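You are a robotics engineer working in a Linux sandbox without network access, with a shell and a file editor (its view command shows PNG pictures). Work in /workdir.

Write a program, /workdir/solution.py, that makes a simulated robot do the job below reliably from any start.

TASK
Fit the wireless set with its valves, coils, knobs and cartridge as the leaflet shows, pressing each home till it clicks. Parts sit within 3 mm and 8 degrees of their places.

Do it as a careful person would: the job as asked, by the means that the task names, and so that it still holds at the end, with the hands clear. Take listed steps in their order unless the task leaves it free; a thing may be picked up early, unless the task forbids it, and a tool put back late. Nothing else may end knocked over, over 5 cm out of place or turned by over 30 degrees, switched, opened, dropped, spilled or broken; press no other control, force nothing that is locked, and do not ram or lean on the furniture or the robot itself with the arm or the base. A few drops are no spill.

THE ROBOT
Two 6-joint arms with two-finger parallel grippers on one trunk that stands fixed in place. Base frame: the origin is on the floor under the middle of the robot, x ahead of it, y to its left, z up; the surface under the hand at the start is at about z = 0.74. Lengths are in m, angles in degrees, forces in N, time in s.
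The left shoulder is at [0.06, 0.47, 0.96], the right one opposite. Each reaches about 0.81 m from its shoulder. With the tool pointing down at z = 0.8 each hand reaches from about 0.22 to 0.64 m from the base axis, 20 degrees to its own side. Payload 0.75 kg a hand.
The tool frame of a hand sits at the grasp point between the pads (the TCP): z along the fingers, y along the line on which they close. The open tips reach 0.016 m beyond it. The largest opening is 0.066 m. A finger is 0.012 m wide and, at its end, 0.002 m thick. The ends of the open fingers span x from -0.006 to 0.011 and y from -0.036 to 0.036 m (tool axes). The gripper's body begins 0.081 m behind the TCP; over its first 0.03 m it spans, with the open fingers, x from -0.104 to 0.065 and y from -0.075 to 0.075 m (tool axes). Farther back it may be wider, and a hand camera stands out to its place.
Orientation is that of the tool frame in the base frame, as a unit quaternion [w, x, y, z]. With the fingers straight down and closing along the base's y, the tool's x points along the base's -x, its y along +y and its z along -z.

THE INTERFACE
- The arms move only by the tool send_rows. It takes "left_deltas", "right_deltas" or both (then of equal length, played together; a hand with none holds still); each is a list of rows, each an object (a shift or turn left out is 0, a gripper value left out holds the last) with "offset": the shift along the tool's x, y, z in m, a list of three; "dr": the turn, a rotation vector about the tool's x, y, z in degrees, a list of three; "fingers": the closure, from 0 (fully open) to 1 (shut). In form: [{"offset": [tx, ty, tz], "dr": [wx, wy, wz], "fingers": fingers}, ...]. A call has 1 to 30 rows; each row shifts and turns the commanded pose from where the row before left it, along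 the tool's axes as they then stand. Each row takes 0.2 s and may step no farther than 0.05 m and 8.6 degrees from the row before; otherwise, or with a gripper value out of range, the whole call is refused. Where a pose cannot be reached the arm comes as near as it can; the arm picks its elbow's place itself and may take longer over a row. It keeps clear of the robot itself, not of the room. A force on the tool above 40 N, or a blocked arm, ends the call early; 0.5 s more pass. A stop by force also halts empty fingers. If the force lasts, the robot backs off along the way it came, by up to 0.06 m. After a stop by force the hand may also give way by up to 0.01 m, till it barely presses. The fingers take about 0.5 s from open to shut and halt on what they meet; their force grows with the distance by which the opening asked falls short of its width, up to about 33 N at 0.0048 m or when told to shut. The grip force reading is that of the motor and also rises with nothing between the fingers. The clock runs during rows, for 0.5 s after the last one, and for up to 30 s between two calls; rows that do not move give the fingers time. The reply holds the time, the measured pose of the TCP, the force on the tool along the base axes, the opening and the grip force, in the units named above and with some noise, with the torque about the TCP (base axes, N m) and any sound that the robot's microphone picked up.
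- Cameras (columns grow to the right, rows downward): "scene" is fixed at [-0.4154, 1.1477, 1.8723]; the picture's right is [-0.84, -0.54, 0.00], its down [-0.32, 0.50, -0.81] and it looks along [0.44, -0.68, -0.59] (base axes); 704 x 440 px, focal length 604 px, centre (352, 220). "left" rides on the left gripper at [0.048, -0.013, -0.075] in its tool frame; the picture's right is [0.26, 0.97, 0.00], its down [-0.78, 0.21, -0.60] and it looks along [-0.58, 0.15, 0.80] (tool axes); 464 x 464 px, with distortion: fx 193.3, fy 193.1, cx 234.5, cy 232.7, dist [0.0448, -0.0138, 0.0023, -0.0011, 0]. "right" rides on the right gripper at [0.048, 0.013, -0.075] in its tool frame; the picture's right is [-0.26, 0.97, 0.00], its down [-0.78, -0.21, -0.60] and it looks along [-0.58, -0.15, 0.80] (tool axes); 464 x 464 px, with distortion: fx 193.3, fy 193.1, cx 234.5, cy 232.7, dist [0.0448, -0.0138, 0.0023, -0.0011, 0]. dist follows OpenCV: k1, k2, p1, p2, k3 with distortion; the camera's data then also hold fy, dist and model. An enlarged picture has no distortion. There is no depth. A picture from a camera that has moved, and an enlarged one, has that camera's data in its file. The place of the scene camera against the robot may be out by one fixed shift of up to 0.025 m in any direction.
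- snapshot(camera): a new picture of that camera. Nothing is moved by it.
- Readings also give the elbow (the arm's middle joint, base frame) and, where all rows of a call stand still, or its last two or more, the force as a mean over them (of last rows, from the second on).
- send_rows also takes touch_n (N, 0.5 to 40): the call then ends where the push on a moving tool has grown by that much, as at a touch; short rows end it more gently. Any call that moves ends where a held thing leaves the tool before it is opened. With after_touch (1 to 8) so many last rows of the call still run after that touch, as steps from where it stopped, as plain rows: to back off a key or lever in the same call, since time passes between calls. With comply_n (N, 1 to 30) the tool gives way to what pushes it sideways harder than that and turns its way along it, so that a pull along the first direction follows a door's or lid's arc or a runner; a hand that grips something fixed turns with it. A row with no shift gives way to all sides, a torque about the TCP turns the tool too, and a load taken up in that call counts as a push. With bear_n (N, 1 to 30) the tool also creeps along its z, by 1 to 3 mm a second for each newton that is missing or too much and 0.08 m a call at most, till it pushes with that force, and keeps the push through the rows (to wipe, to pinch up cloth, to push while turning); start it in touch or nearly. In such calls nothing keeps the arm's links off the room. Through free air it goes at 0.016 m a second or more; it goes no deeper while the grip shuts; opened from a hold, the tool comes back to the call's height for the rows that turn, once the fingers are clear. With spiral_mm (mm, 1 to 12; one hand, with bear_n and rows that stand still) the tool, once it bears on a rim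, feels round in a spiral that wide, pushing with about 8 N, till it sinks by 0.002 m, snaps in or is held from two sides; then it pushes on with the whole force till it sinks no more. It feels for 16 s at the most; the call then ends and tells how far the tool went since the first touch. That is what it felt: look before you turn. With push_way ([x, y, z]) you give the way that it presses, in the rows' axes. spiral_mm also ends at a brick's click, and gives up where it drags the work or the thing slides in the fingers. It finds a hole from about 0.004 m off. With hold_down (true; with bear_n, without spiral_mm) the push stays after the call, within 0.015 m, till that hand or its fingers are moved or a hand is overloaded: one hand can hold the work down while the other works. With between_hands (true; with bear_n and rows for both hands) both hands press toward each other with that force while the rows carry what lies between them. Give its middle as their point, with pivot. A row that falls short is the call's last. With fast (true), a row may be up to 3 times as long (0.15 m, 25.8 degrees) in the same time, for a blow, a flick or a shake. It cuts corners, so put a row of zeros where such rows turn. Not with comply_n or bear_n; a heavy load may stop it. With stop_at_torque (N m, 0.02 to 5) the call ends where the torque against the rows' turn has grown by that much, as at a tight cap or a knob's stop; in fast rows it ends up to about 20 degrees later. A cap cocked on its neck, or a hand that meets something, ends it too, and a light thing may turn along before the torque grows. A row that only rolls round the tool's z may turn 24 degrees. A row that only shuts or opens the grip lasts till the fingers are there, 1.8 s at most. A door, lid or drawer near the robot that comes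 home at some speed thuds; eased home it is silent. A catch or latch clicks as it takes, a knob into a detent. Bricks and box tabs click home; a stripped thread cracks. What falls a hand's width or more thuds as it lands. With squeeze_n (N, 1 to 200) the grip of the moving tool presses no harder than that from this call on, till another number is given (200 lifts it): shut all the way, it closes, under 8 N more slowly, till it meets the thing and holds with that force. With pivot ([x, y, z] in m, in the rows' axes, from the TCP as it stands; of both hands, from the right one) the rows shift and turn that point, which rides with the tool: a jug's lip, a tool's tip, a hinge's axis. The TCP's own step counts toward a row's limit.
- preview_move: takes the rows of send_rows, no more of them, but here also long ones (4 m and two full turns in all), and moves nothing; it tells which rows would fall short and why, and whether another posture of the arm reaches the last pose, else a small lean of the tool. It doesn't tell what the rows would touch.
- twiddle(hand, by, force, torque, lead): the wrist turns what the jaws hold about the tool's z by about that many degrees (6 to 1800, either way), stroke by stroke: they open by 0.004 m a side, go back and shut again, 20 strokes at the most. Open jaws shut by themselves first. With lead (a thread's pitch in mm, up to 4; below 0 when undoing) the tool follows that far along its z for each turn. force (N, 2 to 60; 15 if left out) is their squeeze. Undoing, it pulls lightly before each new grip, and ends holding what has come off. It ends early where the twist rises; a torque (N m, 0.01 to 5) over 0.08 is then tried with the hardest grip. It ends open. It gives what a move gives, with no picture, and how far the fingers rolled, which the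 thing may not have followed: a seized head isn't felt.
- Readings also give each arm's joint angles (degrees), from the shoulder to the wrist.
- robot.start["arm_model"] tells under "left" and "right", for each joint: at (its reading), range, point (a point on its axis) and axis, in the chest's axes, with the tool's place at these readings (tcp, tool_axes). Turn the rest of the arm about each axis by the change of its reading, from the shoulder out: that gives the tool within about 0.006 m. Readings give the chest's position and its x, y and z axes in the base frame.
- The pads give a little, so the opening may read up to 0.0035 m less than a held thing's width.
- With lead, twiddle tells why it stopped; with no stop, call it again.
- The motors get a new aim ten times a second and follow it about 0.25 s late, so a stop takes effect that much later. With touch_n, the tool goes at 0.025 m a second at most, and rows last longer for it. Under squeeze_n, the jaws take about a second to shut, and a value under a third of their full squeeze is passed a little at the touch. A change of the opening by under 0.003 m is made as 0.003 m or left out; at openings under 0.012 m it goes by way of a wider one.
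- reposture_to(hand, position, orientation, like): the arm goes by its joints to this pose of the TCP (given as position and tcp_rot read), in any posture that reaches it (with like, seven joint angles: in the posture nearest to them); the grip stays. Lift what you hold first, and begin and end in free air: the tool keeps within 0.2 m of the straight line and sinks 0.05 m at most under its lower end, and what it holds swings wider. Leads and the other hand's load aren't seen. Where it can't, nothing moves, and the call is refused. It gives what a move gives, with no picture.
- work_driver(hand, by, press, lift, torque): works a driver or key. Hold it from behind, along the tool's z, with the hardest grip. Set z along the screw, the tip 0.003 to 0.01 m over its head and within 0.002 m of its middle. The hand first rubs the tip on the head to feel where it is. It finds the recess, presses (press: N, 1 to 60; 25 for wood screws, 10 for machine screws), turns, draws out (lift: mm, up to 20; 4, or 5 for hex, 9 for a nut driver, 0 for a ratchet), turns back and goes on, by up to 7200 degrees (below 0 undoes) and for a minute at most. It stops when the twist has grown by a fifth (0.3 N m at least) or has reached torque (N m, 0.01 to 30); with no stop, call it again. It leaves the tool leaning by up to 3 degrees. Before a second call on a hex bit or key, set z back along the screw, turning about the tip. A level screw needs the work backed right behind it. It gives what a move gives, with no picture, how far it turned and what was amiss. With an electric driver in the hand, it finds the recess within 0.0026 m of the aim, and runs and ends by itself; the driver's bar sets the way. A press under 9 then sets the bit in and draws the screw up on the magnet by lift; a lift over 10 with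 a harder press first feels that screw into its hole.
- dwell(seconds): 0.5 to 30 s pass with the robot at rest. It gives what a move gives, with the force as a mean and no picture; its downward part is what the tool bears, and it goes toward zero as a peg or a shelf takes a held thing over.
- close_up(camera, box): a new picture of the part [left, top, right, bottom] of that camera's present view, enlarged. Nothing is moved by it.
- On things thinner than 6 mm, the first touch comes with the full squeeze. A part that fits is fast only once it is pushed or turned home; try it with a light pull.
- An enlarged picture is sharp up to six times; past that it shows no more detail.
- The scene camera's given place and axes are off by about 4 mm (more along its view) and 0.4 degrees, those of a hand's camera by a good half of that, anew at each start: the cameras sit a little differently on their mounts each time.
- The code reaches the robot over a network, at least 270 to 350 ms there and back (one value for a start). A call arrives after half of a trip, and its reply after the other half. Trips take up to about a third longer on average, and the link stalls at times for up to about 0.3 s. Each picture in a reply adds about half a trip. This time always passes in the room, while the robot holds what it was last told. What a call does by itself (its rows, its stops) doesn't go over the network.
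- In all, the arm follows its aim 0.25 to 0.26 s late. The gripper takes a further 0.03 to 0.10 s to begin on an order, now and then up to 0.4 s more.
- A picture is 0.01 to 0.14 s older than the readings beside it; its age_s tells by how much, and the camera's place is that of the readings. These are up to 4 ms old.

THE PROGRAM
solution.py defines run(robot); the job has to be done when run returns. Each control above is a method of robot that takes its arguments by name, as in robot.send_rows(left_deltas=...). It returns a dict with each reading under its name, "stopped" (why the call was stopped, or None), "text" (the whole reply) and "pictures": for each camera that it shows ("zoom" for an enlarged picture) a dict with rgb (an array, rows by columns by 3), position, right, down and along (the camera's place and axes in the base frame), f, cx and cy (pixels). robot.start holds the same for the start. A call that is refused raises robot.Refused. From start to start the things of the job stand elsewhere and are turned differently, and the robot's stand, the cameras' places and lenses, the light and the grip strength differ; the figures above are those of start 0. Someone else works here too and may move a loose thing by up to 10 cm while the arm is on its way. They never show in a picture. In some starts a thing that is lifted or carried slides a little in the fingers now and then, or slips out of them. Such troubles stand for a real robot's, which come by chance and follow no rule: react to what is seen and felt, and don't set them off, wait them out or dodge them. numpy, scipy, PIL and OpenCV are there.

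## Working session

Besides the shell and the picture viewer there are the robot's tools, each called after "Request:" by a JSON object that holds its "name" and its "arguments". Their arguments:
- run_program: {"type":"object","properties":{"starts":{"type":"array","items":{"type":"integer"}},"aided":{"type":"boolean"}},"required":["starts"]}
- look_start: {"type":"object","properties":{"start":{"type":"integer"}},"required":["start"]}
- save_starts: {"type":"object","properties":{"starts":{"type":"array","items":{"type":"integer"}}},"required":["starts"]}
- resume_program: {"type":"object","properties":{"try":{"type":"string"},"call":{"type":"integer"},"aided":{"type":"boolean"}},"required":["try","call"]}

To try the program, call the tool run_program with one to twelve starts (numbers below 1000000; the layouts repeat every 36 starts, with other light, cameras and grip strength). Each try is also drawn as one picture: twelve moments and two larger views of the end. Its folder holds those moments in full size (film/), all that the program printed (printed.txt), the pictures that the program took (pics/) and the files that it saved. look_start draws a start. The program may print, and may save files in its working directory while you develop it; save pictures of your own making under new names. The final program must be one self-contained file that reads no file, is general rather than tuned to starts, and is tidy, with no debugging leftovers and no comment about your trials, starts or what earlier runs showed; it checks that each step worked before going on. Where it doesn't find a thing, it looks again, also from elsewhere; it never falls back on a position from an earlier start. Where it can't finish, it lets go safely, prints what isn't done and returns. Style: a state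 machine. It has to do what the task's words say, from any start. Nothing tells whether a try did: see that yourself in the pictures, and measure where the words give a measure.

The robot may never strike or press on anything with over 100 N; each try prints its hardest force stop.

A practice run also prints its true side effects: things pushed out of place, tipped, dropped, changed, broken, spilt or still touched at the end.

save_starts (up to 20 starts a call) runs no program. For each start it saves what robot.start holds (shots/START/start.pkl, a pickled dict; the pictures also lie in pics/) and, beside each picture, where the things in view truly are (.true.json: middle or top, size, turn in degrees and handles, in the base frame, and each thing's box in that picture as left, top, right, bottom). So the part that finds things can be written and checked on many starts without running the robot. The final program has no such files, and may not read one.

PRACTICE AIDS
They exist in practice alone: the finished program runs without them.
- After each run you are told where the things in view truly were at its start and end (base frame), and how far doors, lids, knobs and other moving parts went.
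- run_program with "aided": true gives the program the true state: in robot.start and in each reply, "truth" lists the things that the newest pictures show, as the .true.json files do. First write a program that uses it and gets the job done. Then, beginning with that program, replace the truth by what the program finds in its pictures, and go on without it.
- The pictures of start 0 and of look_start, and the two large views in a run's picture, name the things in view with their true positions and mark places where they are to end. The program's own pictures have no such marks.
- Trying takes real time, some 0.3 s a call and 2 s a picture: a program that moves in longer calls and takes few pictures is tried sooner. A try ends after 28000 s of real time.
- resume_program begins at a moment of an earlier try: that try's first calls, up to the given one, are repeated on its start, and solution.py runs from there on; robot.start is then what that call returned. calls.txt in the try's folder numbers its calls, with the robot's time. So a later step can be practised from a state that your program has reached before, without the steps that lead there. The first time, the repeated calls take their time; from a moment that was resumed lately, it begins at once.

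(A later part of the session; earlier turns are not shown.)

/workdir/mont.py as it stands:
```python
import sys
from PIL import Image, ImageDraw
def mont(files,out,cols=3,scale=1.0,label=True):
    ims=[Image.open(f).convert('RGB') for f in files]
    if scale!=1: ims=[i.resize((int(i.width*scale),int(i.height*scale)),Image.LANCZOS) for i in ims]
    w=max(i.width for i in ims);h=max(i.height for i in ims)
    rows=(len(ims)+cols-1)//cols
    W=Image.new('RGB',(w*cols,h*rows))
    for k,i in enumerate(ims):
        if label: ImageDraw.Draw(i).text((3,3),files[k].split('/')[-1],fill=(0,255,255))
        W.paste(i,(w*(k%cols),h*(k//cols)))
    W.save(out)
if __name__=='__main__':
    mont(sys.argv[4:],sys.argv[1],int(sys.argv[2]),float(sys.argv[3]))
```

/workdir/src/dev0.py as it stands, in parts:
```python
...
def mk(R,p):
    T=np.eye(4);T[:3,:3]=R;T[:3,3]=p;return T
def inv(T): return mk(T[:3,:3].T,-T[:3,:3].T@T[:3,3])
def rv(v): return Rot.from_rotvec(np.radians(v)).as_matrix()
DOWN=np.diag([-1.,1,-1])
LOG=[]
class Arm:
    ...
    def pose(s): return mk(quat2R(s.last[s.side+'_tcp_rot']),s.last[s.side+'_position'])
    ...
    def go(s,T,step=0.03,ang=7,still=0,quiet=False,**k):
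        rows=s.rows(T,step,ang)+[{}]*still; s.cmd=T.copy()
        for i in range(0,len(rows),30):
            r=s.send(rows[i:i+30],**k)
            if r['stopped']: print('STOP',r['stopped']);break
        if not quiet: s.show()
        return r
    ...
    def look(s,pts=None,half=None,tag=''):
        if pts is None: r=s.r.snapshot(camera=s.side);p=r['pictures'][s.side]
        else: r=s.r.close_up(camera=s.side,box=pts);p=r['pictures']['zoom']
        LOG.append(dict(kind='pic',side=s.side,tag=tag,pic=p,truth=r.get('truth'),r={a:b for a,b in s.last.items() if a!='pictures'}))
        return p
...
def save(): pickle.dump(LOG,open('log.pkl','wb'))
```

```bash
cd /workdir; ls runs/004_start2; head -105 runs/004_start2/printed.txt | cut -c1-200
```

```text
calls.txt
film
film.png
log.pkl
pics
printed.txt
solution.py
/workdir/runs/004_start2 True 2
cpu 0.16373800700000002
left 1.1 cmd [0.3491 0.0505 0.9756] err mm [-0.2  0.4  0.1] deg [ 0.23  0.11 -0.  ] q [55.4, 33.3, 0.0, 57.2, 0.1, 91.1, 55.0] F [-0.8, 0.9, -0.1] w 0.0661
left 2.1 cmd [0.3491 0.0505 0.9756] err mm [-0.2  0.4  0.1] deg [ 0.23  0.11 -0.  ] q [55.4, 33.3, 0.0, 57.2, 0.1, 91.1, 55.0] F [0.5, 1.2, -0.5] w 0.0661
left 4.5 cmd [0.4  0.25 0.92] err mm [-0.4 -2.2 -3.9] deg [-0.11  0.46  0.23] q [33.0, 14.4, 0.0, 99.1, 0.4, 66.9, 33.0] F [7.5, -4.4, -0.7] w 0.0661
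left 5.6 cmd [0.4  0.25 0.92] err mm [-0.7 -2.1 -4. ] deg [-0.11  0.46  0.23] q [33.0, 14.3, 0.0, 99.2, 0.5, 66.8, 32.9] F [4.9, -4.5, -0.9] w 0.0661
left 7.7 cmd [0.4  0.25 0.92] err mm [-0.8 -1.9 -3.9] deg [-0.11  0.57  0.23] q [33.0, 14.3, 0.0, 99.3, 0.5, 66.8, 32.9] F [4.3, -4.2, -1.4] w 0.0661
time: 7.7
left_position: [0.3992, 0.2481, 0.9161]
left_tcp_rot: [-0.005, -0.002, 1.0, -0.001]
left_wrist_force: [4.3, -4.2, -1.4]
left_mean force: [4.92, -3.63, -0.97]
left_wrist_torque: [0.07, 0.03, 0.1]
left_width: 0.0661
left_grip_force: 0.0
left_joint angles: [33.0, 14.3, 0.0, 99.3, 0.5, 66.8, 32.9]
left_elbow: [0.1711, 0.3979, 1.2359]
right_position: [0.325, -0.2647, 1.0919]
right_tcp_rot: [-0.007, 0.0, 1.0, -0.007]
right_wrist_force: [0.5, -0.4, -0.4]
right_mean force: [-0.78, -1.0, -0.57]
right_wrist_torque: [0.03, 0.02, 0.04]
right_width: 0.0661
right_grip_force: 0.0
right_joint angles: [37.8, -3.6, 0.0, 88.2, -0.1, 96.5, 37.7]
right_elbow: [0.0921, -0.445, 1.2632]
left joints allow a turn about the tool's z of: [200.0, -140.0]
chest position: [-0.0001, 0.0001, 0.9599]
chest axes: [[1.0, 0.0, 0.0], [0.0, 1.0, 0.0], [0.0, 0.0, 1.0]]
left 8.7 cmd [0.402 0.25  0.92 ] err mm [-2.7 -1.9 -3.8] deg [-0.11  0.46  0.11] q [33.0, 14.3, 0.0, 99.3, 0.5, 66.8, 32.8] F [0.4, -1.0, -0.4] w 0.0661
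left 9.8 cmd [0.404 0.25  0.92 ] err mm [-4.7 -1.3 -3.7] deg [-0.11  0.57  0.11] q [32.9, 14.3, 0.0, 99.3, 0.5, 66.9, 32.7] F [-3.8, 0.9, -1.6] w 0.0661
left 10.8 cmd [0.406 0.25  0.92 ] err mm [-4.7 -0.9 -1.8] deg [-0.23  0.46  0.  ] q [32.7, 14.3, 0.0, 98.9, 0.5, 67.2, 32.5] F [-5.2, 2.0, -1.6] w 0.0661
left 11.9 cmd [0.408 0.25  0.92 ] err mm [-5.3 -0.7 -0.1] deg [-0.34  0.34  0.  ] q [32.6, 14.3, 0.0, 98.5, 0.5, 67.3, 32.4] F [-6.4, 2.6, -1.1] w 0.0661
left 12.9 cmd [0.41 0.25 0.92] err mm [-5.2 -0.7  0.4] deg [-0.34  0.23  0.  ] q [32.4, 14.5, 0.0, 98.1, 0.5, 67.4, 32.2] F [-6.6, 2.4, -0.9] w 0.0661
left 14.0 cmd [0.412 0.25  0.92 ] err mm [-5. -1.  1.] deg [-0.34  0.23  0.  ] q [32.3, 14.7, 0.0, 97.7, 0.5, 67.6, 32.0] F [-6.9, 3.5, -1.5] w 0.0661
left 15.0 cmd [0.41 0.25 0.92] err mm [-2.8 -1.   1.1] deg [-0.34  0.23  0.  ] q [32.3, 14.7, 0.0, 97.6, 0.5, 67.6, 32.0] F [-4.5, 1.9, 0.0] w 0.0661
left 16.1 cmd [0.408 0.25  0.92 ] err mm [-0.4 -1.1  1. ] deg [-0.46  0.11  0.  ] q [32.3, 14.7, 0.0, 97.6, 0.5, 67.5, 32.0] F [2.4, -1.7, 1.1] w 0.0661
left 17.1 cmd [0.406 0.25  0.92 ] err mm [ 0.6 -0.8 -0.2] deg [-0.34  0.23  0.  ] q [32.3, 14.7, 0.0, 97.9, 0.5, 67.3, 32.0] F [4.8, -2.8, 1.1] w 0.0661
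left 18.2 cmd [0.404 0.25  0.92 ] err mm [ 1.6 -0.1 -1.3] deg [-0.34  0.34  0.  ] q [32.3, 14.7, 0.0, 98.2, 0.5, 67.3, 32.0] F [5.4, -2.7, -0.4] w 0.0661
left 19.2 cmd [0.402 0.25  0.92 ] err mm [ 1.2  0.2 -3.4] deg [-0.23  0.57  0.11] q [32.4, 14.7, 0.0, 98.7, 0.5, 67.1, 32.2] F [7.0, -4.0, -0.9] w 0.0661
left 20.4 cmd [0.4  0.25 0.92] err mm [ 1.   0.3 -2.8] deg [-0.23  0.46  0.11] q [32.6, 14.3, 0.0, 99.1, 0.5, 67.0, 32.4] F [7.3, -4.4, -0.4] w 0.0661
left 21.4 cmd [0.398 0.25  0.92 ] err mm [ 1.   1.4 -3.1] deg [-0.23  0.57  0.11] q [32.6, 13.9, 0.0, 99.7, 0.5, 66.8, 32.5] F [6.8, -3.5, -0.7] w 0.0661
left 22.4 cmd [0.396 0.25  0.92 ] err mm [ 1.1  1.3 -3. ] deg [-0.23  0.57  0.11] q [32.7, 13.6, 0.0, 100.1, 0.5, 66.7, 32.6] F [6.7, -3.2, -0.7] w 0.0661
left 23.5 cmd [0.394 0.25  0.92 ] err mm [ 1.4  1.3 -2.7] deg [-0.23  0.46  0.11] q [32.9, 13.3, 0.0, 100.5, 0.5, 66.6, 32.8] F [7.0, -4.0, -0.1] w 0.0661
left 24.5 cmd [0.392 0.25  0.92 ] err mm [ 1.4  1.  -2.2] deg [-0.23  0.46  0.11] q [33.1, 13.0, 0.0, 100.8, 0.5, 66.5, 32.9] F [6.8, -3.8, -1.2] w 0.0661
left 25.6 cmd [0.39 0.25 0.92] err mm [ 1.3  0.6 -2.9] deg [-0.23  0.46  0.11] q [33.3, 12.8, 0.0, 101.3, 0.5, 66.3, 33.1] F [7.0, -3.6, -0.6] w 0.0661
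left 26.6 cmd [0.388 0.25  0.92 ] err mm [ 1.2  1.4 -3.3] deg [-0.23  0.46  0.11] q [33.3, 12.5, 0.0, 101.8, 0.5, 66.1, 33.2] F [8.2, -3.6, 0.5] w 0.0661
left 27.7 cmd [0.39 0.25 0.92] err mm [-1.1  1.3 -3.2] deg [-0.23  0.57  0.11] q [33.4, 12.5, 0.0, 101.8, 0.5, 66.1, 33.2] F [2.1, 0.3, -1.2] w 0.0661
left 28.7 cmd [0.392 0.25  0.92 ] err mm [-3.1  1.2 -3.1] deg [-0.23  0.57  0.11] q [33.4, 12.5, 0.0, 101.8, 0.5, 66.1, 33.2] F [-1.6, 2.0, -2.1] w 0.0661
left 29.8 cmd [0.394 0.25  0.92 ] err mm [-4.1  0.5 -1.4] deg [-0.34  0.46  0.11] q [33.4, 12.5, 0.0, 101.5, 0.5, 66.3, 33.2] F [-5.2, 2.8, -1.2] w 0.0661
left 30.9 cmd [0.396 0.25  0.92 ] err mm [-5.  -0.3  0.2] deg [-0.46  0.34  0.11] q [33.4, 12.5, 0.0, 101.1, 0.5, 66.5, 33.2] F [-6.4, 3.5, -0.2] w 0.0661
left 31.9 cmd [0.398 0.25  0.92 ] err mm [-5.2 -1.3  0.1] deg [-0.46  0.34  0.  ] q [33.4, 12.8, 0.0, 100.7, 0.5, 66.6, 33.2] F [-5.8, 4.1, -1.2] w 0.0661
left 32.9 cmd [0.4  0.25 0.92] err mm [-5.2 -0.9  0.2] deg [-0.46  0.34  0.11] q [33.2, 13.0, 0.0, 100.3, 0.5, 66.7, 33.0] F [-6.1, 3.7, -0.9] w 0.0661
left 34.0 cmd [0.4   0.252 0.92 ] err mm [-4.5 -2.2  0.6] deg [-0.46  0.23  0.11] q [33.0, 13.1, 0.0, 100.2, 0.5, 66.8, 32.9] F [-3.9, 1.6, -0.6] w 0.0661
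left 35.0 cmd [0.4   0.254 0.92 ] err mm [-3.3 -2.8  0.5] deg [-0.46  0.23  0.11] q [32.8, 13.1, 0.0, 100.2, 0.5, 66.7, 32.6] F [0.0, -0.5, 1.4] w 0.0661
left 36.1 cmd [0.4   0.256 0.92 ] err mm [-2.4 -3.4  0.6] deg [-0.46  0.23  0.  ] q [32.6, 13.1, 0.0, 100.2, 0.5, 66.7, 32.4] F [1.0, -1.9, -0.8] w 0.0661
left 37.1 cmd [0.4   0.258 0.92 ] err mm [-1.6 -3.9 -0.1] deg [-0.46  0.23  0.  ] q [32.3, 13.0, 0.0, 100.3, 0.5, 66.6, 32.1] F [3.5, -3.0, 0.2] w 0.0661
left 38.2 cmd [0.4  0.26 0.92] err mm [-1.9 -4.  -1.2] deg [-0.34  0.46  0.  ] q [32.1, 13.0, 0.0, 100.6, 0.5, 66.5, 31.9] F [4.6, -3.5, -0.1] w 0.0661
left 39.3 cmd [0.4   0.262 0.92 ] err mm [-2.2 -3.6 -2.6] deg [-0.23  0.46  0.  ] q [31.8, 13.0, 0.0, 100.9, 0.5, 66.4, 31.6] F [7.0, -5.0, 0.3] w 0.0661
left 40.3 cmd [0.4  0.26 0.92] err mm [-2.2 -1.5 -2.6] deg [-0.23  0.46  0.  ] q [31.8, 13.0, 0.0, 100.9, 0.5, 66.4, 31.6] F [4.2, -2.7, -0.8] w 0.0661
left 41.4 cmd [0.4   0.258 0.92 ] err mm [-2.2  0.5 -2.5] deg [-0.23  0.46  0.  ] q [31.8, 13.0, 0.0, 100.9, 0.5, 66.4, 31.6] F [0.2, 0.4, -1.3] w 0.0661
left 42.4 cmd [0.4   0.256 0.92 ] err mm [-2.7  2.8 -2.4] deg [-0.11  0.69  0.  ] q [31.8, 13.0, 0.0, 100.9, 0.5, 66.6, 31.6] F [-2.0, 1.6, -1.5] w 0.0661
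left 43.5 cmd [0.4   0.254 0.92 ] err mm [-3.   3.9 -2. ] deg [-0.23  0.57  0.  ] q [31.9, 13.0, 0.0, 100.8, 0.5, 66.7, 31.7] F [-3.7, 3.6, -1.7] w 0.0661
left 44.5 cmd [0.4   0.252 0.92 ] err mm [-2.9  3.7 -1. ] deg [-0.34  0.46  0.  ] q [32.2, 13.0, 0.0, 100.6, 0.5, 66.7, 32.0] F [-3.5, 4.0, -0.7] w 0.0661
left 45.5 cmd [0.4  0.25 0.92] err mm [-2.7  3.7  0.7] deg [-0.46  0.23  0.11] q [32.5, 13.0, 0.0, 100.3, 0.5, 66.8, 32.3] F [-5.4, 5.2, -0.9] w 0.0661
left 46.6 cmd [0.4   0.248 0.92 ] err mm [-2.3  3.4  1.4] deg [-0.46  0.23  0.11] q [32.7, 13.1, 0.0, 99.9, 0.5, 67.0, 32.5] F [-6.2, 4.2, -0.6] w 0.0661
left 47.6 cmd [0.4   0.246 0.92 ] err mm [-2.1  3.1  1.3] deg [-0.46  0.23  0.11] q [32.9, 13.4, 0.0, 99.5, 0.5, 67.0, 32.8] F [-5.9, 4.9, -1.3] w 0.0661
left 48.6 cmd [0.4   0.244 0.92 ] err mm [-1.5  2.9  0.8] deg [-0.46  0.23  0.11] q [33.1, 13.7, 0.0, 99.2, 0.5, 67.1, 33.0] F [-4.6, 4.8, -1.2] w 0.0661
left 49.7 cmd [0.4   0.242 0.92 ] err mm [-2.   3.7  0.5] deg [-0.46  0.23  0.11] q [33.3, 13.8, 0.0, 99.1, 0.6, 67.1, 33.2] F [-5.2, 4.6, -1.4] w 0.0661
left 50.7 cmd [0.4  0.24 0.92] err mm [-1.8  3.1  0.9] deg [-0.46  0.23  0.11] q [33.6, 14.0, 0.0, 98.7, 0.6, 67.3, 33.4] F [-4.6, 4.7, -1.4] w 0.0661
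left 51.8 cmd [0.4   0.238 0.92 ] err mm [-2.3  3.6  1.2] deg [-0.46  0.23  0.11] q [33.8, 14.1, 0.0, 98.6, 0.6, 67.4, 33.6] F [-5.5, 5.4, -1.4] w 0.0661
left 52.8 cmd [0.4  0.24 0.92] err mm [-2.2  1.5  1. ] deg [-0.46  0.23  0.11] q [33.8, 14.1, 0.0, 98.6, 0.6, 67.4, 33.6] F [-2.5, 1.5, -0.1] w 0.0661
left 53.9 cmd [0.4   0.242 0.92 ] err mm [-2.  -0.7  1. ] deg [-0.46  0.23  0.11] q [33.8, 14.1, 0.0, 98.5, 0.5, 67.3, 33.6] F [-1.2, 2.0, 0.2] w 0.0661
left 54.9 cmd [0.4   0.244 0.92 ] err mm [-1.6 -2.4  0.9] deg [-0.46  0.11  0.11] q [33.8, 14.1, 0.0, 98.6, 0.5, 67.2, 33.6] F [1.5, -2.0, 1.5] w 0.0661
left 56.0 cmd [0.4   0.246 0.92 ] err mm [-1.  -3.4  0.9] deg [-0.46  0.11  0.  ] q [33.6, 14.1, 0.0, 98.6, 0.5, 67.1, 33.4] F [4.7, -3.0, 1.1] w 0.0661
left 57.0 cmd [0.4   0.248 0.92 ] err mm [-1.3 -3.9 -0.7] deg [-0.46  0.23  0.  ] q [33.4, 14.1, 0.0, 98.9, 0.5, 67.0, 33.2] F [4.1, -4.4, 0.4] w 0.0661
left 58.1 cmd [0.4  0.25 0.92] err mm [-1.4 -4.2 -1.5] deg [-0.34  0.34  0.11] q [33.3, 14.1, 0.0, 99.1, 0.5, 67.0, 33.1] F [5.8, -5.0, -0.4] w 0.0661
left 59.1 cmd [0.4   0.25  0.922] err mm [-1.5 -3.1 -3.5] deg [-0.23  0.46  0.11] q [33.2, 14.1, 0.0, 99.2, 0.5, 67.1, 33.0] F [4.5, -4.4, -0.7] w 0.0661
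left 60.2 cmd [0.4   0.25  0.924] err mm [-2.7 -2.4 -5.3] deg [-0.11  0.8   0.11] q [33.1, 14.1, 0.0, 99.2, 0.5, 67.4, 33.0] F [1.8, -2.1, -3.4] w 0.0661
left 61.3 cmd [0.4   0.25  0.926] err mm [-3.3 -1.8 -5.9] deg [0.   0.8  0.11] q [33.1, 13.8, 0.0, 99.2, 0.5, 67.7, 32.9] F [1.7, -3.1, -1.8] w 0.0661
left 62.3 cmd [0.4   0.25  0.928] err mm [-3.9 -1.  -7.4] deg [0.11 1.15 0.11] q [33.1, 13.8, 0.0, 99.1, 0.5, 68.1, 32.9] F [1.7, -1.0, -3.5] w 0.0661
left 63.4 cmd [0.4  0.25 0.93] err mm [-4.3 -0.9 -7.6] deg [0.23 1.15 0.11] q [33.1, 13.7, 0.0, 98.9, 0.5, 68.5, 32.9] F [-0.5, -0.1, -3.8] w 0.0661
left 64.4 cmd [0.4   0.25  0.932] err mm [-4.7 -0.5 -8.1] deg [0.23 1.15 0.11] q [33.1, 13.5, 0.0, 98.9, 0.5, 68.8, 32.9] F [-0.8, -0.5, -3.5] w 0.0661
left 65.5 cmd [0.4  0.25 0.93] err mm [-3.9 -0.9 -5.6] deg [0.11 1.03 0.11] q [33.1, 13.4, 0.0, 98.8, 0.5, 68.6, 32.9] F [0.1, -0.4, -2.3] w 0.0661
left 66.5 cmd [0.4   0.25  0.928] err mm [-2.9 -1.4 -3.2] deg [-0.11  0.69  0.11] q [33.1, 13.4, 0.0, 98.8, 0.5, 68.3, 32.9] F [2.0, -2.1, -0.5] w 0.0661
left 67.5 cmd [0.4   0.25  0.926] err mm [-1.9 -2.1 -1.2] deg [-0.34  0.34  0.11] q [33.1, 13.4, 0.0, 98.8, 0.5, 68.0, 32.9] F [3.8, -3.1, -0.9] w 0.0661
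left 68.6 cmd [0.4   0.25  0.924] err mm [-0.6 -2.9  0.7] deg [-0.46  0.11  0.11] q [33.0, 13.4, 0.0, 98.8, 0.5, 67.6, 32.9] F [4.5, -2.8, 1.3] w 0.0661
left 69.6 cmd [0.4   0.25  0.922] err mm [-0.8 -2.8  1.6] deg [-0.57  0.    0.11] q [33.0, 13.4, 0.0, 99.1, 0.5, 67.2, 32.9] F [3.3, -3.4, 2.0] w 0.0661
left 70.7 cmd [0.4  0.25 0.92] err mm [-0.4 -2.9  3.4] deg [-0.69 -0.11  0.11] q [33.0, 13.4, 0.0, 99.1, 0.5, 67.1, 32.9] F [2.9, -1.3, 1.1] w 0.0661
left 71.8 cmd [0.4   0.25  0.918] err mm [ 0.1 -3.2  5.2] deg [-0.8  -0.34  0.11] q [33.0, 13.4, 0.0, 99.2, 0.5, 66.8, 32.9] F [1.6, -1.2, 2.5] w 0.0661
left 72.9 cmd [0.4   0.25  0.916] err mm [ 0.3 -3.2  5.9] deg [-0.8  -0.46  0.11] q [33.0, 13.4, 0.0, 99.4, 0.5, 66.4, 32.9] F [0.6, -1.4, 3.3] w 0.0661
left 73.9 cmd [0.4   0.25  0.914] err mm [-0.3 -2.8  5.6] deg [-0.92 -0.46  0.11] q [33.0, 13.5, 0.0, 99.8, 0.5, 65.9, 32.9] F [0.0, -1.8, 2.5] w 0.0661
left 75.0 cmd [0.4   0.25  0.912] err mm [ 0.  -3.   5.4] deg [-0.8  -0.46  0.11] q [33.0, 13.7, 0.0, 99.9, 0.6, 65.6, 32.9] F [0.9, -1.0, 3.0] w 0.0661
left 76.0 cmd [0.4  0.25 0.91] err mm [-0.4 -2.7  5.4] deg [-0.8  -0.46  0.23] q [33.0, 13.8, 0.0, 100.2, 0.6, 65.2, 32.9] F [-0.3, -0.2, 1.7] w 0.0661
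left 77.1 cmd [0.4   0.25  0.908] err mm [ 0.2 -2.7  5.3] deg [-0.8  -0.46  0.23] q [33.0, 14.1, 0.0, 100.2, 0.6, 65.0, 32.9] F [1.2, -1.5, 3.6] w 0.0661
left 78.1 cmd [0.4  0.25 0.91] err mm [-0.3 -2.3  3.1] deg [-0.69 -0.23  0.23] q [33.0, 14.1, 0.0, 100.3, 0.6, 65.1, 32.9] F [0.7, -1.6, 0.3] w 0.0661
left 79.2 cmd [0.4   0.25  0.912] err mm [-1.4 -2.   1. ] deg [-0.46  0.    0.23] q [33.0, 14.1, 0.0, 100.3, 0.6, 65.4, 32.9] F [0.0, -0.7, 1.1] w 0.0661
left 80.2 cmd [0.4   0.25  0.914] err mm [-2.2 -1.6 -1. ] deg [-0.46  0.34  0.23] q [33.0, 14.1, 0.0, 100.3, 0.6, 65.7, 32.9] F [2.0, -0.8, -0.5] w 0.0661
left 81.3 cmd [0.4   0.25  0.916] err mm [-3.8 -0.2 -2.9] deg [-0.11  0.69  0.23] q [33.0, 14.1, 0.0, 100.3, 0.6, 66.3, 32.9] F [-0.2, -0.1, -2.1] w 0.0661
left 82.4 cmd [0.4   0.25  0.918] err mm [-4.3  0.2 -4.7] deg [0.   0.92 0.23] q [33.0, 14.1, 0.0, 100.2, 0.6, 66.5, 32.9] F [-0.8, 0.5, -2.6] w 0.0661
left 83.5 cmd [0.4  0.25 0.92] err mm [-4.   0.  -5.2] deg [0.11 1.03 0.23] q [33.0, 14.1, 0.0, 99.9, 0.6, 66.9, 32.9] F [-2.2, 1.0, -4.0] w 0.0661
right 84.5 cmd [ 0.3247 -0.2646  1.0917] err mm [0.4 0.3 0.1] deg [-0.11 -0.11  0.12] q [37.9, -3.6, 0.0, 88.1, -0.2, 96.5, 37.8] F [-0.3, 0.1, -0.8] w 0.0661
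right 85.5 cmd [ 0.3247 -0.2646  1.0917] err mm [0.4 0.3 0.1] deg [-0.11 -0.11  0.12] q [37.9, -3.6, 0.0, 88.1, -0.2, 96.5, 37.8] F [-0.4, 0.1, -0.5] w 0.0661
right 87.8 cmd [ 0.4  -0.3   0.92] err mm [1.7 3.1 4.8] deg [ 0.57 -0.23  0.11] q [26.7, 9.3, 0.0, 104.6, 0.5, 65.6, 26.3] F [1.8, 1.6, 2.0] w 0.0661
right 88.9 cmd [ 0.4  -0.3   0.92] err mm [1.6 3.3 4.1] deg [ 0.57 -0.23  0.23] q [26.7, 9.4, 0.0, 104.7, 0.5, 65.4, 26.2] F [0.7, 1.4, 3.5] w 0.0661
```

```bash
cd /workdir
cat > src/e2.py <<'EOF'
def zoomat(A,X,size,tag):
    p=dict(A.last['pictures']) if 0 else None
    P=A.pose()
    sg=-1 if A.side=='left' else 1
    C=np.array([[-sg*.2588,.9659,0],[-.7762,-sg*.208,-.5953],[-.575,-sg*.154,.8035]]).T
    Tc=P@mk(C,[.048,sg*.013,-.075]); x=(inv(Tc)@np.append(X,1))[:3]
    u=234+193*x[0]/x[2];v=233+193*x[1]/x[2];h=193*size/x[2]/2
    A.look([int(max(0,u-h)),int(max(0,v-h)),int(min(464,u+h)),int(min(464,v+h))],tag=tag)
def view(A,X,tilt,yaw,dist,size,tag,off=0.045):
    # tool tilted outward by tilt (toward heading yaw), target lies ahead of and to the camera side of the TCP
    R=rv([0,0,yaw])@rv([0,-tilt,0])@DOWN
    T=mk(R,np.array(X)-R@np.array([off,0,dist]))
    U=A.cmd.copy();U[2,3]=max(U[2,3],0.93);A.go(U,quiet=True)
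    U=T.copy();U[2,3]=max(U[2,3],0.93);A.go(U,quiet=True)
    A.go(T);zoomat(A,X,size,tag)
def run(robot):
    L=Arm(robot,'left');R=Arm(robot,'right')
    view(L,[.451,.088,.751],0,0,.05,.09,'knob')
    view(L,[.451,.088,.751],40,-45,.05,.09,'knob',off=0.02)
    view(L,[.347,.101,.749],0,0,.05,.12,'coil')
    view(L,[.347,.101,.749],35,-50,.06,.12,'coil',off=0.02)
    view(L,[.39,-.12,.815],35,-60,.04,.05,'spindle',off=0.01)
    view(L,[.49,-.115,.815],35,-60,.04,.08,'clip',off=0.01)
    L.go(mk(L.cmd[:3,:3],L.cmd[:3,3]+[0,0,.08]));L.go(mk(DOWN,[.3,.3,1.0]))
    view(R,[.432,-.327,.758],0,0,.07,.15,'valve')
    view(R,[.367,-.448,.758],0,0,.07,.15,'valve')
    view(R,[.331,-.389,.758],0,0,.07,.15,'valve')
    view(R,[.331,-.389,.758],35,20,.07,.15,'valve',off=0.01)
    view(R,[.57,-.333,.746],20,0,.06,.08,'cart',off=0.02)
    view(R,[.49,-.115,.815],30,10,.04,.08,'clip',off=0.01)
    view(R,[.49,-.115,.815],0,0,.04,.08,'clip')
    view(R,[.39,-.12,.815],30,10,.04,.05,'spindle',off=0.01)
    view(R,[.39,-.12,.815],0,0,.04,.05,'spindle')
    view(R,[.44,-.21,.82],30,10,.04,.07,'vsock',off=0.01)
    view(R,[.44,-.21,.82],0,0,.04,.07,'vsock')
    view(R,[.60,-.21,.82],30,10,.05,.1,'csock',off=0.01)
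    save()
EOF
cat src/dev0.py src/e2.py > solution.py
```

```text
(no output)
```

Request:
{"name": "run_program", "arguments": {"starts": [2]}}

```text
start 2: the program ran to its end; ended at 111 s after 74 calls; force stops 1, the hardest at 40 N; side effects: none; picture: runs/005_start2/film.png
truly, at the start (base frame, m): wireless set middle [0.49, -0.154, 0.782], turned 177.0 degrees; radio valve middle [0.367, -0.448, 0.758], turned 111.0 degrees; radio valve middle [0.331, -0.389, 0.758], turned 71.0 degrees; radio valve middle [0.432, -0.327, 0.758], turned -180.0 degrees; red coil middle [0.347, 0.101, 0.749], turned -141.0 degrees; green coil middle [0.616, -0.011, 0.749], turned -110.0 degrees; tuning knob middle [0.31, 0.24, 0.751], turned -35.0 degrees; tuning knob middle [0.451, 0.088, 0.751], turned -104.0 degrees; yellow cartridge middle [0.57, -0.333, 0.746], turned 108.0 degrees; coil block middle [0.545, 0.164, 0.752], turned -90.0 degrees; cartridge rest middle [0.431, -0.446, 0.746], turned -90.0 degrees
truly, at the end (base frame, m): wireless set middle [0.49, -0.154, 0.782], turned 177.0 degrees; radio valve middle [0.331, -0.389, 0.758], turned 71.0 degrees; radio valve middle [0.432, -0.327, 0.758], turned -180.0 degrees; red coil middle [0.347, 0.101, 0.749], turned -141.0 degrees; green coil middle [0.616, -0.011, 0.749], turned -110.0 degrees; tuning knob middle [0.31, 0.24, 0.751], turned -35.0 degrees; tuning knob middle [0.451, 0.088, 0.751], turned -104.0 degrees; yellow cartridge middle [0.57, -0.333, 0.746], turned 108.0 degrees; leaflet middle [0.799, -0.101, 0.873], turned -90.0 degrees; valve block middle [0.54, -0.482, 0.752], turned -90.0 degrees; cartridge rest middle [0.431, -0.446, 0.746], turned -90.0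 degrees; coil block middle [0.545, 0.164, 0.752], turned -90.0 degrees
 [0.36 0.3  0.89] q [53.9, 60.4, 0.0, 35.6, 4.0, 49.7, -6.9] F [-1.0, 1.5, 3.0] w 0.0661
left 39.3 cmd [ 0.4826 -0.1022  0.9335] err mm [-19.7   1.  -11.3] deg [1.77 1.16 0.21] q [53.9, 64.0, 0.0, 16.1, 3.5, 67.2, -6.3] F [-1.8, 2.7, -1.1] w 0.0661
left 43.2 cmd [0.3 0.3 1. ] err mm [-20.  -5.   6.] deg [-0.34 -0.23 -0.46] q [38.5, -13.9, 0.0, 115.4, 0.1, 78.1, 37.9] F [3.7, -3.8, 1.3] w 0.0661
right 48.3 cmd [ 0.477 -0.327  0.828] err mm [2.2 4.3 5.6] deg [ 0.46 -0.34  0.11] q [19.2, 27.7, 0.0, 95.6, 0.4, 56.3, 18.9] F [1.2, 0.5, 2.3] w 0.0661
right 53.9 cmd [ 0.412 -0.448  0.828] err mm [3.9 4.7 4. ] deg [ 0.57 -0.34  0.  ] q [3.9, 14.9, 0.0, 117.7, 0.8, 47.0, 3.4] F [0.7, 0.5, 3.4] w 0.0661
right 59.1 cmd [ 0.376 -0.389  0.828] err mm [3.  0.8 4.2] deg [ 0.57 -0.46 -0.23] q [14.1, 10.8, 0.0, 124.1, 0.6, 44.6, 13.8] F [0.7, 0.5, 2.8] w 0.0661
right 65.4 cmd [ 0.301  -0.3999  0.8211] err mm [ 3.1  6.2 38.7] deg [ 0.42 -0.43  0.76] q [14.2, -18.5, 0.0, 162.0, 74.4, 4.2, -79.6] F [0.7, 2.1, 0.4] w 0.0661
right 71.9 cmd [ 0.5683 -0.333   0.8092] err mm [  3.3   3.5 -50.9] deg [ 0.29 -0.62 -0.3 ] q [17.6, 41.0, 0.0, 91.4, -12.4, 28.4, 27.7] F [-16.8, -3.4, 27.3] w 0.0661
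STOP stopped in row 3 (right hand): the force on the tool passed its limit at 40 N (the readings are from after the stop); the commanded pose is now the measured one
right 78.6 cmd [ 0.4788 -0.117   0.8546] err mm [ 11.7   9.7 -28.8] deg [ 1.06 -3.42  0.9 ] q [46.6, 36.2, 0.0, 89.5, -37.5, 31.4, 64.2] F [0.8, 0.5, 1.4] w 0.0659
right 84.1 cmd [ 0.535 -0.115  0.855] err mm [  8.1  12.9 -22.7] deg [ 1.49 -4.13  1.15] q [37.7, 62.4, 0.0, 30.4, -1.4, 83.1, 36.7] F [-10.7, -8.1, -0.3] w 0.0661
right 89.8 cmd [ 0.3788 -0.122   0.8546] err mm [ 12.4  10.1 -29.1] deg [ 1.87 -5.39  1.2 ] q [56.8, 26.6, 0.0, 108.8, -55.8, 29.4, 92.0] F [-0.7, -1.7, 5.5] w 0.0661
right 95.0 cmd [ 0.435 -0.12   0.855] err mm [ 11.1  11.7 -25.7] deg [ 2.06 -4.81  1.38] q [43.8, 40.0, 0.0, 74.3, -2.1, 60.7, 43.3] F [0.4, 1.4, 2.2] w 0.0661
right 100.3 cmd [ 0.4288 -0.212   0.8596] err mm [ 12.9  13.3 -30.1] deg [ 2.3  -5.13  1.32] q [42.3, 21.5, 0.0, 117.1, -60.7, 18.9, 85.9] F [0.2, 1.7, 3.0] w 0.0661
right 105.6 cmd [ 0.485 -0.21   0.86 ] err mm [ 12.9  11.9 -23.4] deg [ 2.18 -4.93  1.26] q [32.1, 36.6, 0.0, 79.1, -0.7, 59.1, 31.0] F [0.7, 0.8, 2.5] w 0.0661
right 110.8 cmd [ 0.5839 -0.2128  0.8683] err mm [ 11.2  14.8 -18. ] deg [ 2.06 -4.68  1.62] q [30.1, 37.3, 0.0, 82.4, -20.6, 28.1, 34.1] F [1.6, 0.7, 2.9] w 0.0661
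```

```bash
cd /workdir; cut -c1-200 runs/005_start2/printed.txt | head -16; python3 -c "
import pickle
for e in pickle.load(open('runs/005_start2/log.pkl','rb')):
    if e['kind']=='move':
        t=[l for l in e['r']['text'].split('\n') if not l.startswith(('left_','right_','chest','time')) and 'allow a turn' not in l]
        if t: print(e['r']['time'],t)
"; python3 mont.py v/m.png 5 0.9 runs/005_start2/pics/*zoom.png
```

```text
left 4.9 cmd [0.496 0.088 0.801] err mm [-2.  -0.6  1.6] deg [0.   0.57 0.11] q [41.3, 58.5, 0.0, 43.7, 0.5, 78.3, 41.3] F [-9.6, 8.1, 0.8] w 0.0661
left 12.1 cmd [0.4391 0.0999 0.8022] err mm [ 3.  -2.3  7.7] deg [-0.47 -0.24  0.61] q [44.2, 31.0, 0.0, 107.6, 13.2, 1.0, -13.3] F [1.0, -0.5, 2.7] w 0.0661
left 18.9 cmd [0.392 0.101 0.799] err mm [ 1.1 -4.7  7.4] deg [-0.23 -0.23 -0.11] q [48.3, 39.7, 0.0, 79.7, 0.1, 60.3, 48.0] F [0.6, -1.4, 2.5] w 0.0661
left 25.9 cmd [0.3354 0.1148 0.8096] err mm [ 1.1 -5.  14.2] deg [-0.58  0.08  0.77] q [53.4, 19.2, 0.0, 123.0, -40.7, 3.3, 44.3] F [-0.8, -0.6, 2.2] w 0.0661
left 32.2 cmd [ 0.3826 -0.1072  0.8535] err mm [ 5.9 -0.7 12.8] deg [ 0.   -0.24  0.59] q [60.7, 48.0, 0.0, 58.7, -1.6, 38.2, 2.1] F [1.4, -1.3, 1.9] w 0.0661
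left 37.3 cmd [ 0.4826 -0.1022  0.8535] err mm [-17.6  -0.5   6.7] deg [0.36 0.3  0.89] q [53.9, 60.4, 0.0, 35.6, 4.0, 49.7, -6.9] F [-1.0, 1.5, 3.0] w 0.0661
left 39.3 cmd [ 0.4826 -0.1022  0.9335] err mm [-19.7   1.  -11.3] deg [1.77 1.16 0.21] q [53.9, 64.0, 0.0, 16.1, 3.5, 67.2, -6.3] F [-1.8, 2.7, -1.1] w 0.0661
left 43.2 cmd [0.3 0.3 1. ] err mm [-20.  -5.   6.] deg [-0.34 -0.23 -0.46] q [38.5, -13.9, 0.0, 115.4, 0.1, 78.1, 37.9] F [3.7, -3.8, 1.3] w 0.0661
right 48.3 cmd [ 0.477 -0.327  0.828] err mm [2.2 4.3 5.6] deg [ 0.46 -0.34  0.11] q [19.2, 27.7, 0.0, 95.6, 0.4, 56.3, 18.9] F [1.2, 0.5, 2.3] w 0.0661
right 53.9 cmd [ 0.412 -0.448  0.828] err mm [3.9 4.7 4. ] deg [ 0.57 -0.34  0.  ] q [3.9, 14.9, 0.0, 117.7, 0.8, 47.0, 3.4] F [0.7, 0.5, 3.4] w 0.0661
right 59.1 cmd [ 0.376 -0.389  0.828] err mm [3.  0.8 4.2] deg [ 0.57 -0.46 -0.23] q [14.1, 10.8, 0.0, 124.1, 0.6, 44.6, 13.8] F [0.7, 0.5, 2.8] w 0.0661
right 65.4 cmd [ 0.301  -0.3999  0.8211] err mm [ 3.1  6.2 38.7] deg [ 0.42 -0.43  0.76] q [14.2, -18.5, 0.0, 162.0, 74.4, 4.2, -79.6] F [0.7, 2.1, 0.4] w 0.0661
right 71.9 cmd [ 0.5683 -0.333   0.8092] err mm [  3.3   3.5 -50.9] deg [ 0.29 -0.62 -0.3 ] q [17.6, 41.0, 0.0, 91.4, -12.4, 28.4, 27.7] F [-16.8, -3.4, 27.3] w 0.0661
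STOP stopped in row 3 (right hand): the force on the tool passed its limit at 40 N (the readings are from after the stop); the commanded pose is now the measured one
right 78.6 cmd [ 0.4788 -0.117   0.8546] err mm [ 11.7   9.7 -28.8] deg [ 1.06 -3.42  0.9 ] q [46.6, 36.2, 0.0, 89.5, -37.5, 31.4, 64.2] F [0.8, 0.5, 1.4] w 0.0659
right 84.1 cmd [ 0.535 -0.115  0.855] err mm [  8.1  12.9 -22.7] deg [ 1.49 -4.13  1.15] q [37.7, 62.4, 0.0, 30.4, -1.4, 83.1, 36.7] F [-10.7, -8.1, -0.3] w 0.0661
25.9 ["left hand out of reach, approached as far as the arm can: row 5 (row 5: the arm can't take that pose from this posture; short by 0.006 m and 0.0 degrees)"]
35.9 ['left hand out of reach, approached as far as the arm can: row 4 (row 4: the arm is stretched; short by 0.019 m and 0.0 degrees)']
65.4 ["right hand out of reach, approached as far as the arm can: row 3 (row 3: the arm can't take that pose from this posture; short by 0.007 m and 0.0 degrees)"]
67.1 ["right hand out of reach, approached as far as the arm can: row 1 (row 1: the arm can't take that pose from this posture; short by 0.024 m and 0.0 degrees)"]
78.6 ['stops so far: 1, the hardest at 40 N', 'stopped in row 3 (right hand): the force on the tool passed its limit at 40 N (the readings are from after the stop); the commanded pose is now the measured one']
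80.7 ['stops so far: 1, the hardest at 40 N']
82.7 ['stops so far: 1, the hardest at 40 N']
84.1 ['stops so far: 1, the hardest at 40 N']
86.1 ['stops so far: 1, the hardest at 40 N']
88.3 ['stops so far: 1, the hardest at 40 N']
89.8 ['stops so far: 1, the hardest at 40 N']
91.7 ['stops so far: 1, the hardest at 40 N']
93.5 ['stops so far: 1, the hardest at 40 N']
95.0 ['stops so far: 1, the hardest at 40 N']
97.0 ['stops so far: 1, the hardest at 40 N']
98.9 ['stops so far: 1, the hardest at 40 N']
100.3 ['stops so far: 1, the hardest at 40 N']
102.3 ['stops so far: 1, the hardest at 40 N']
104.2 ['stops so far: 1, the hardest at 40 N']
105.6 ['stops so far: 1, the hardest at 40 N']
107.5 ['stops so far: 1, the hardest at 40 N']
109.4 ['stops so far: 1, the hardest at 40 N']
110.8 ['stops so far: 1, the hardest at 40 N']
```

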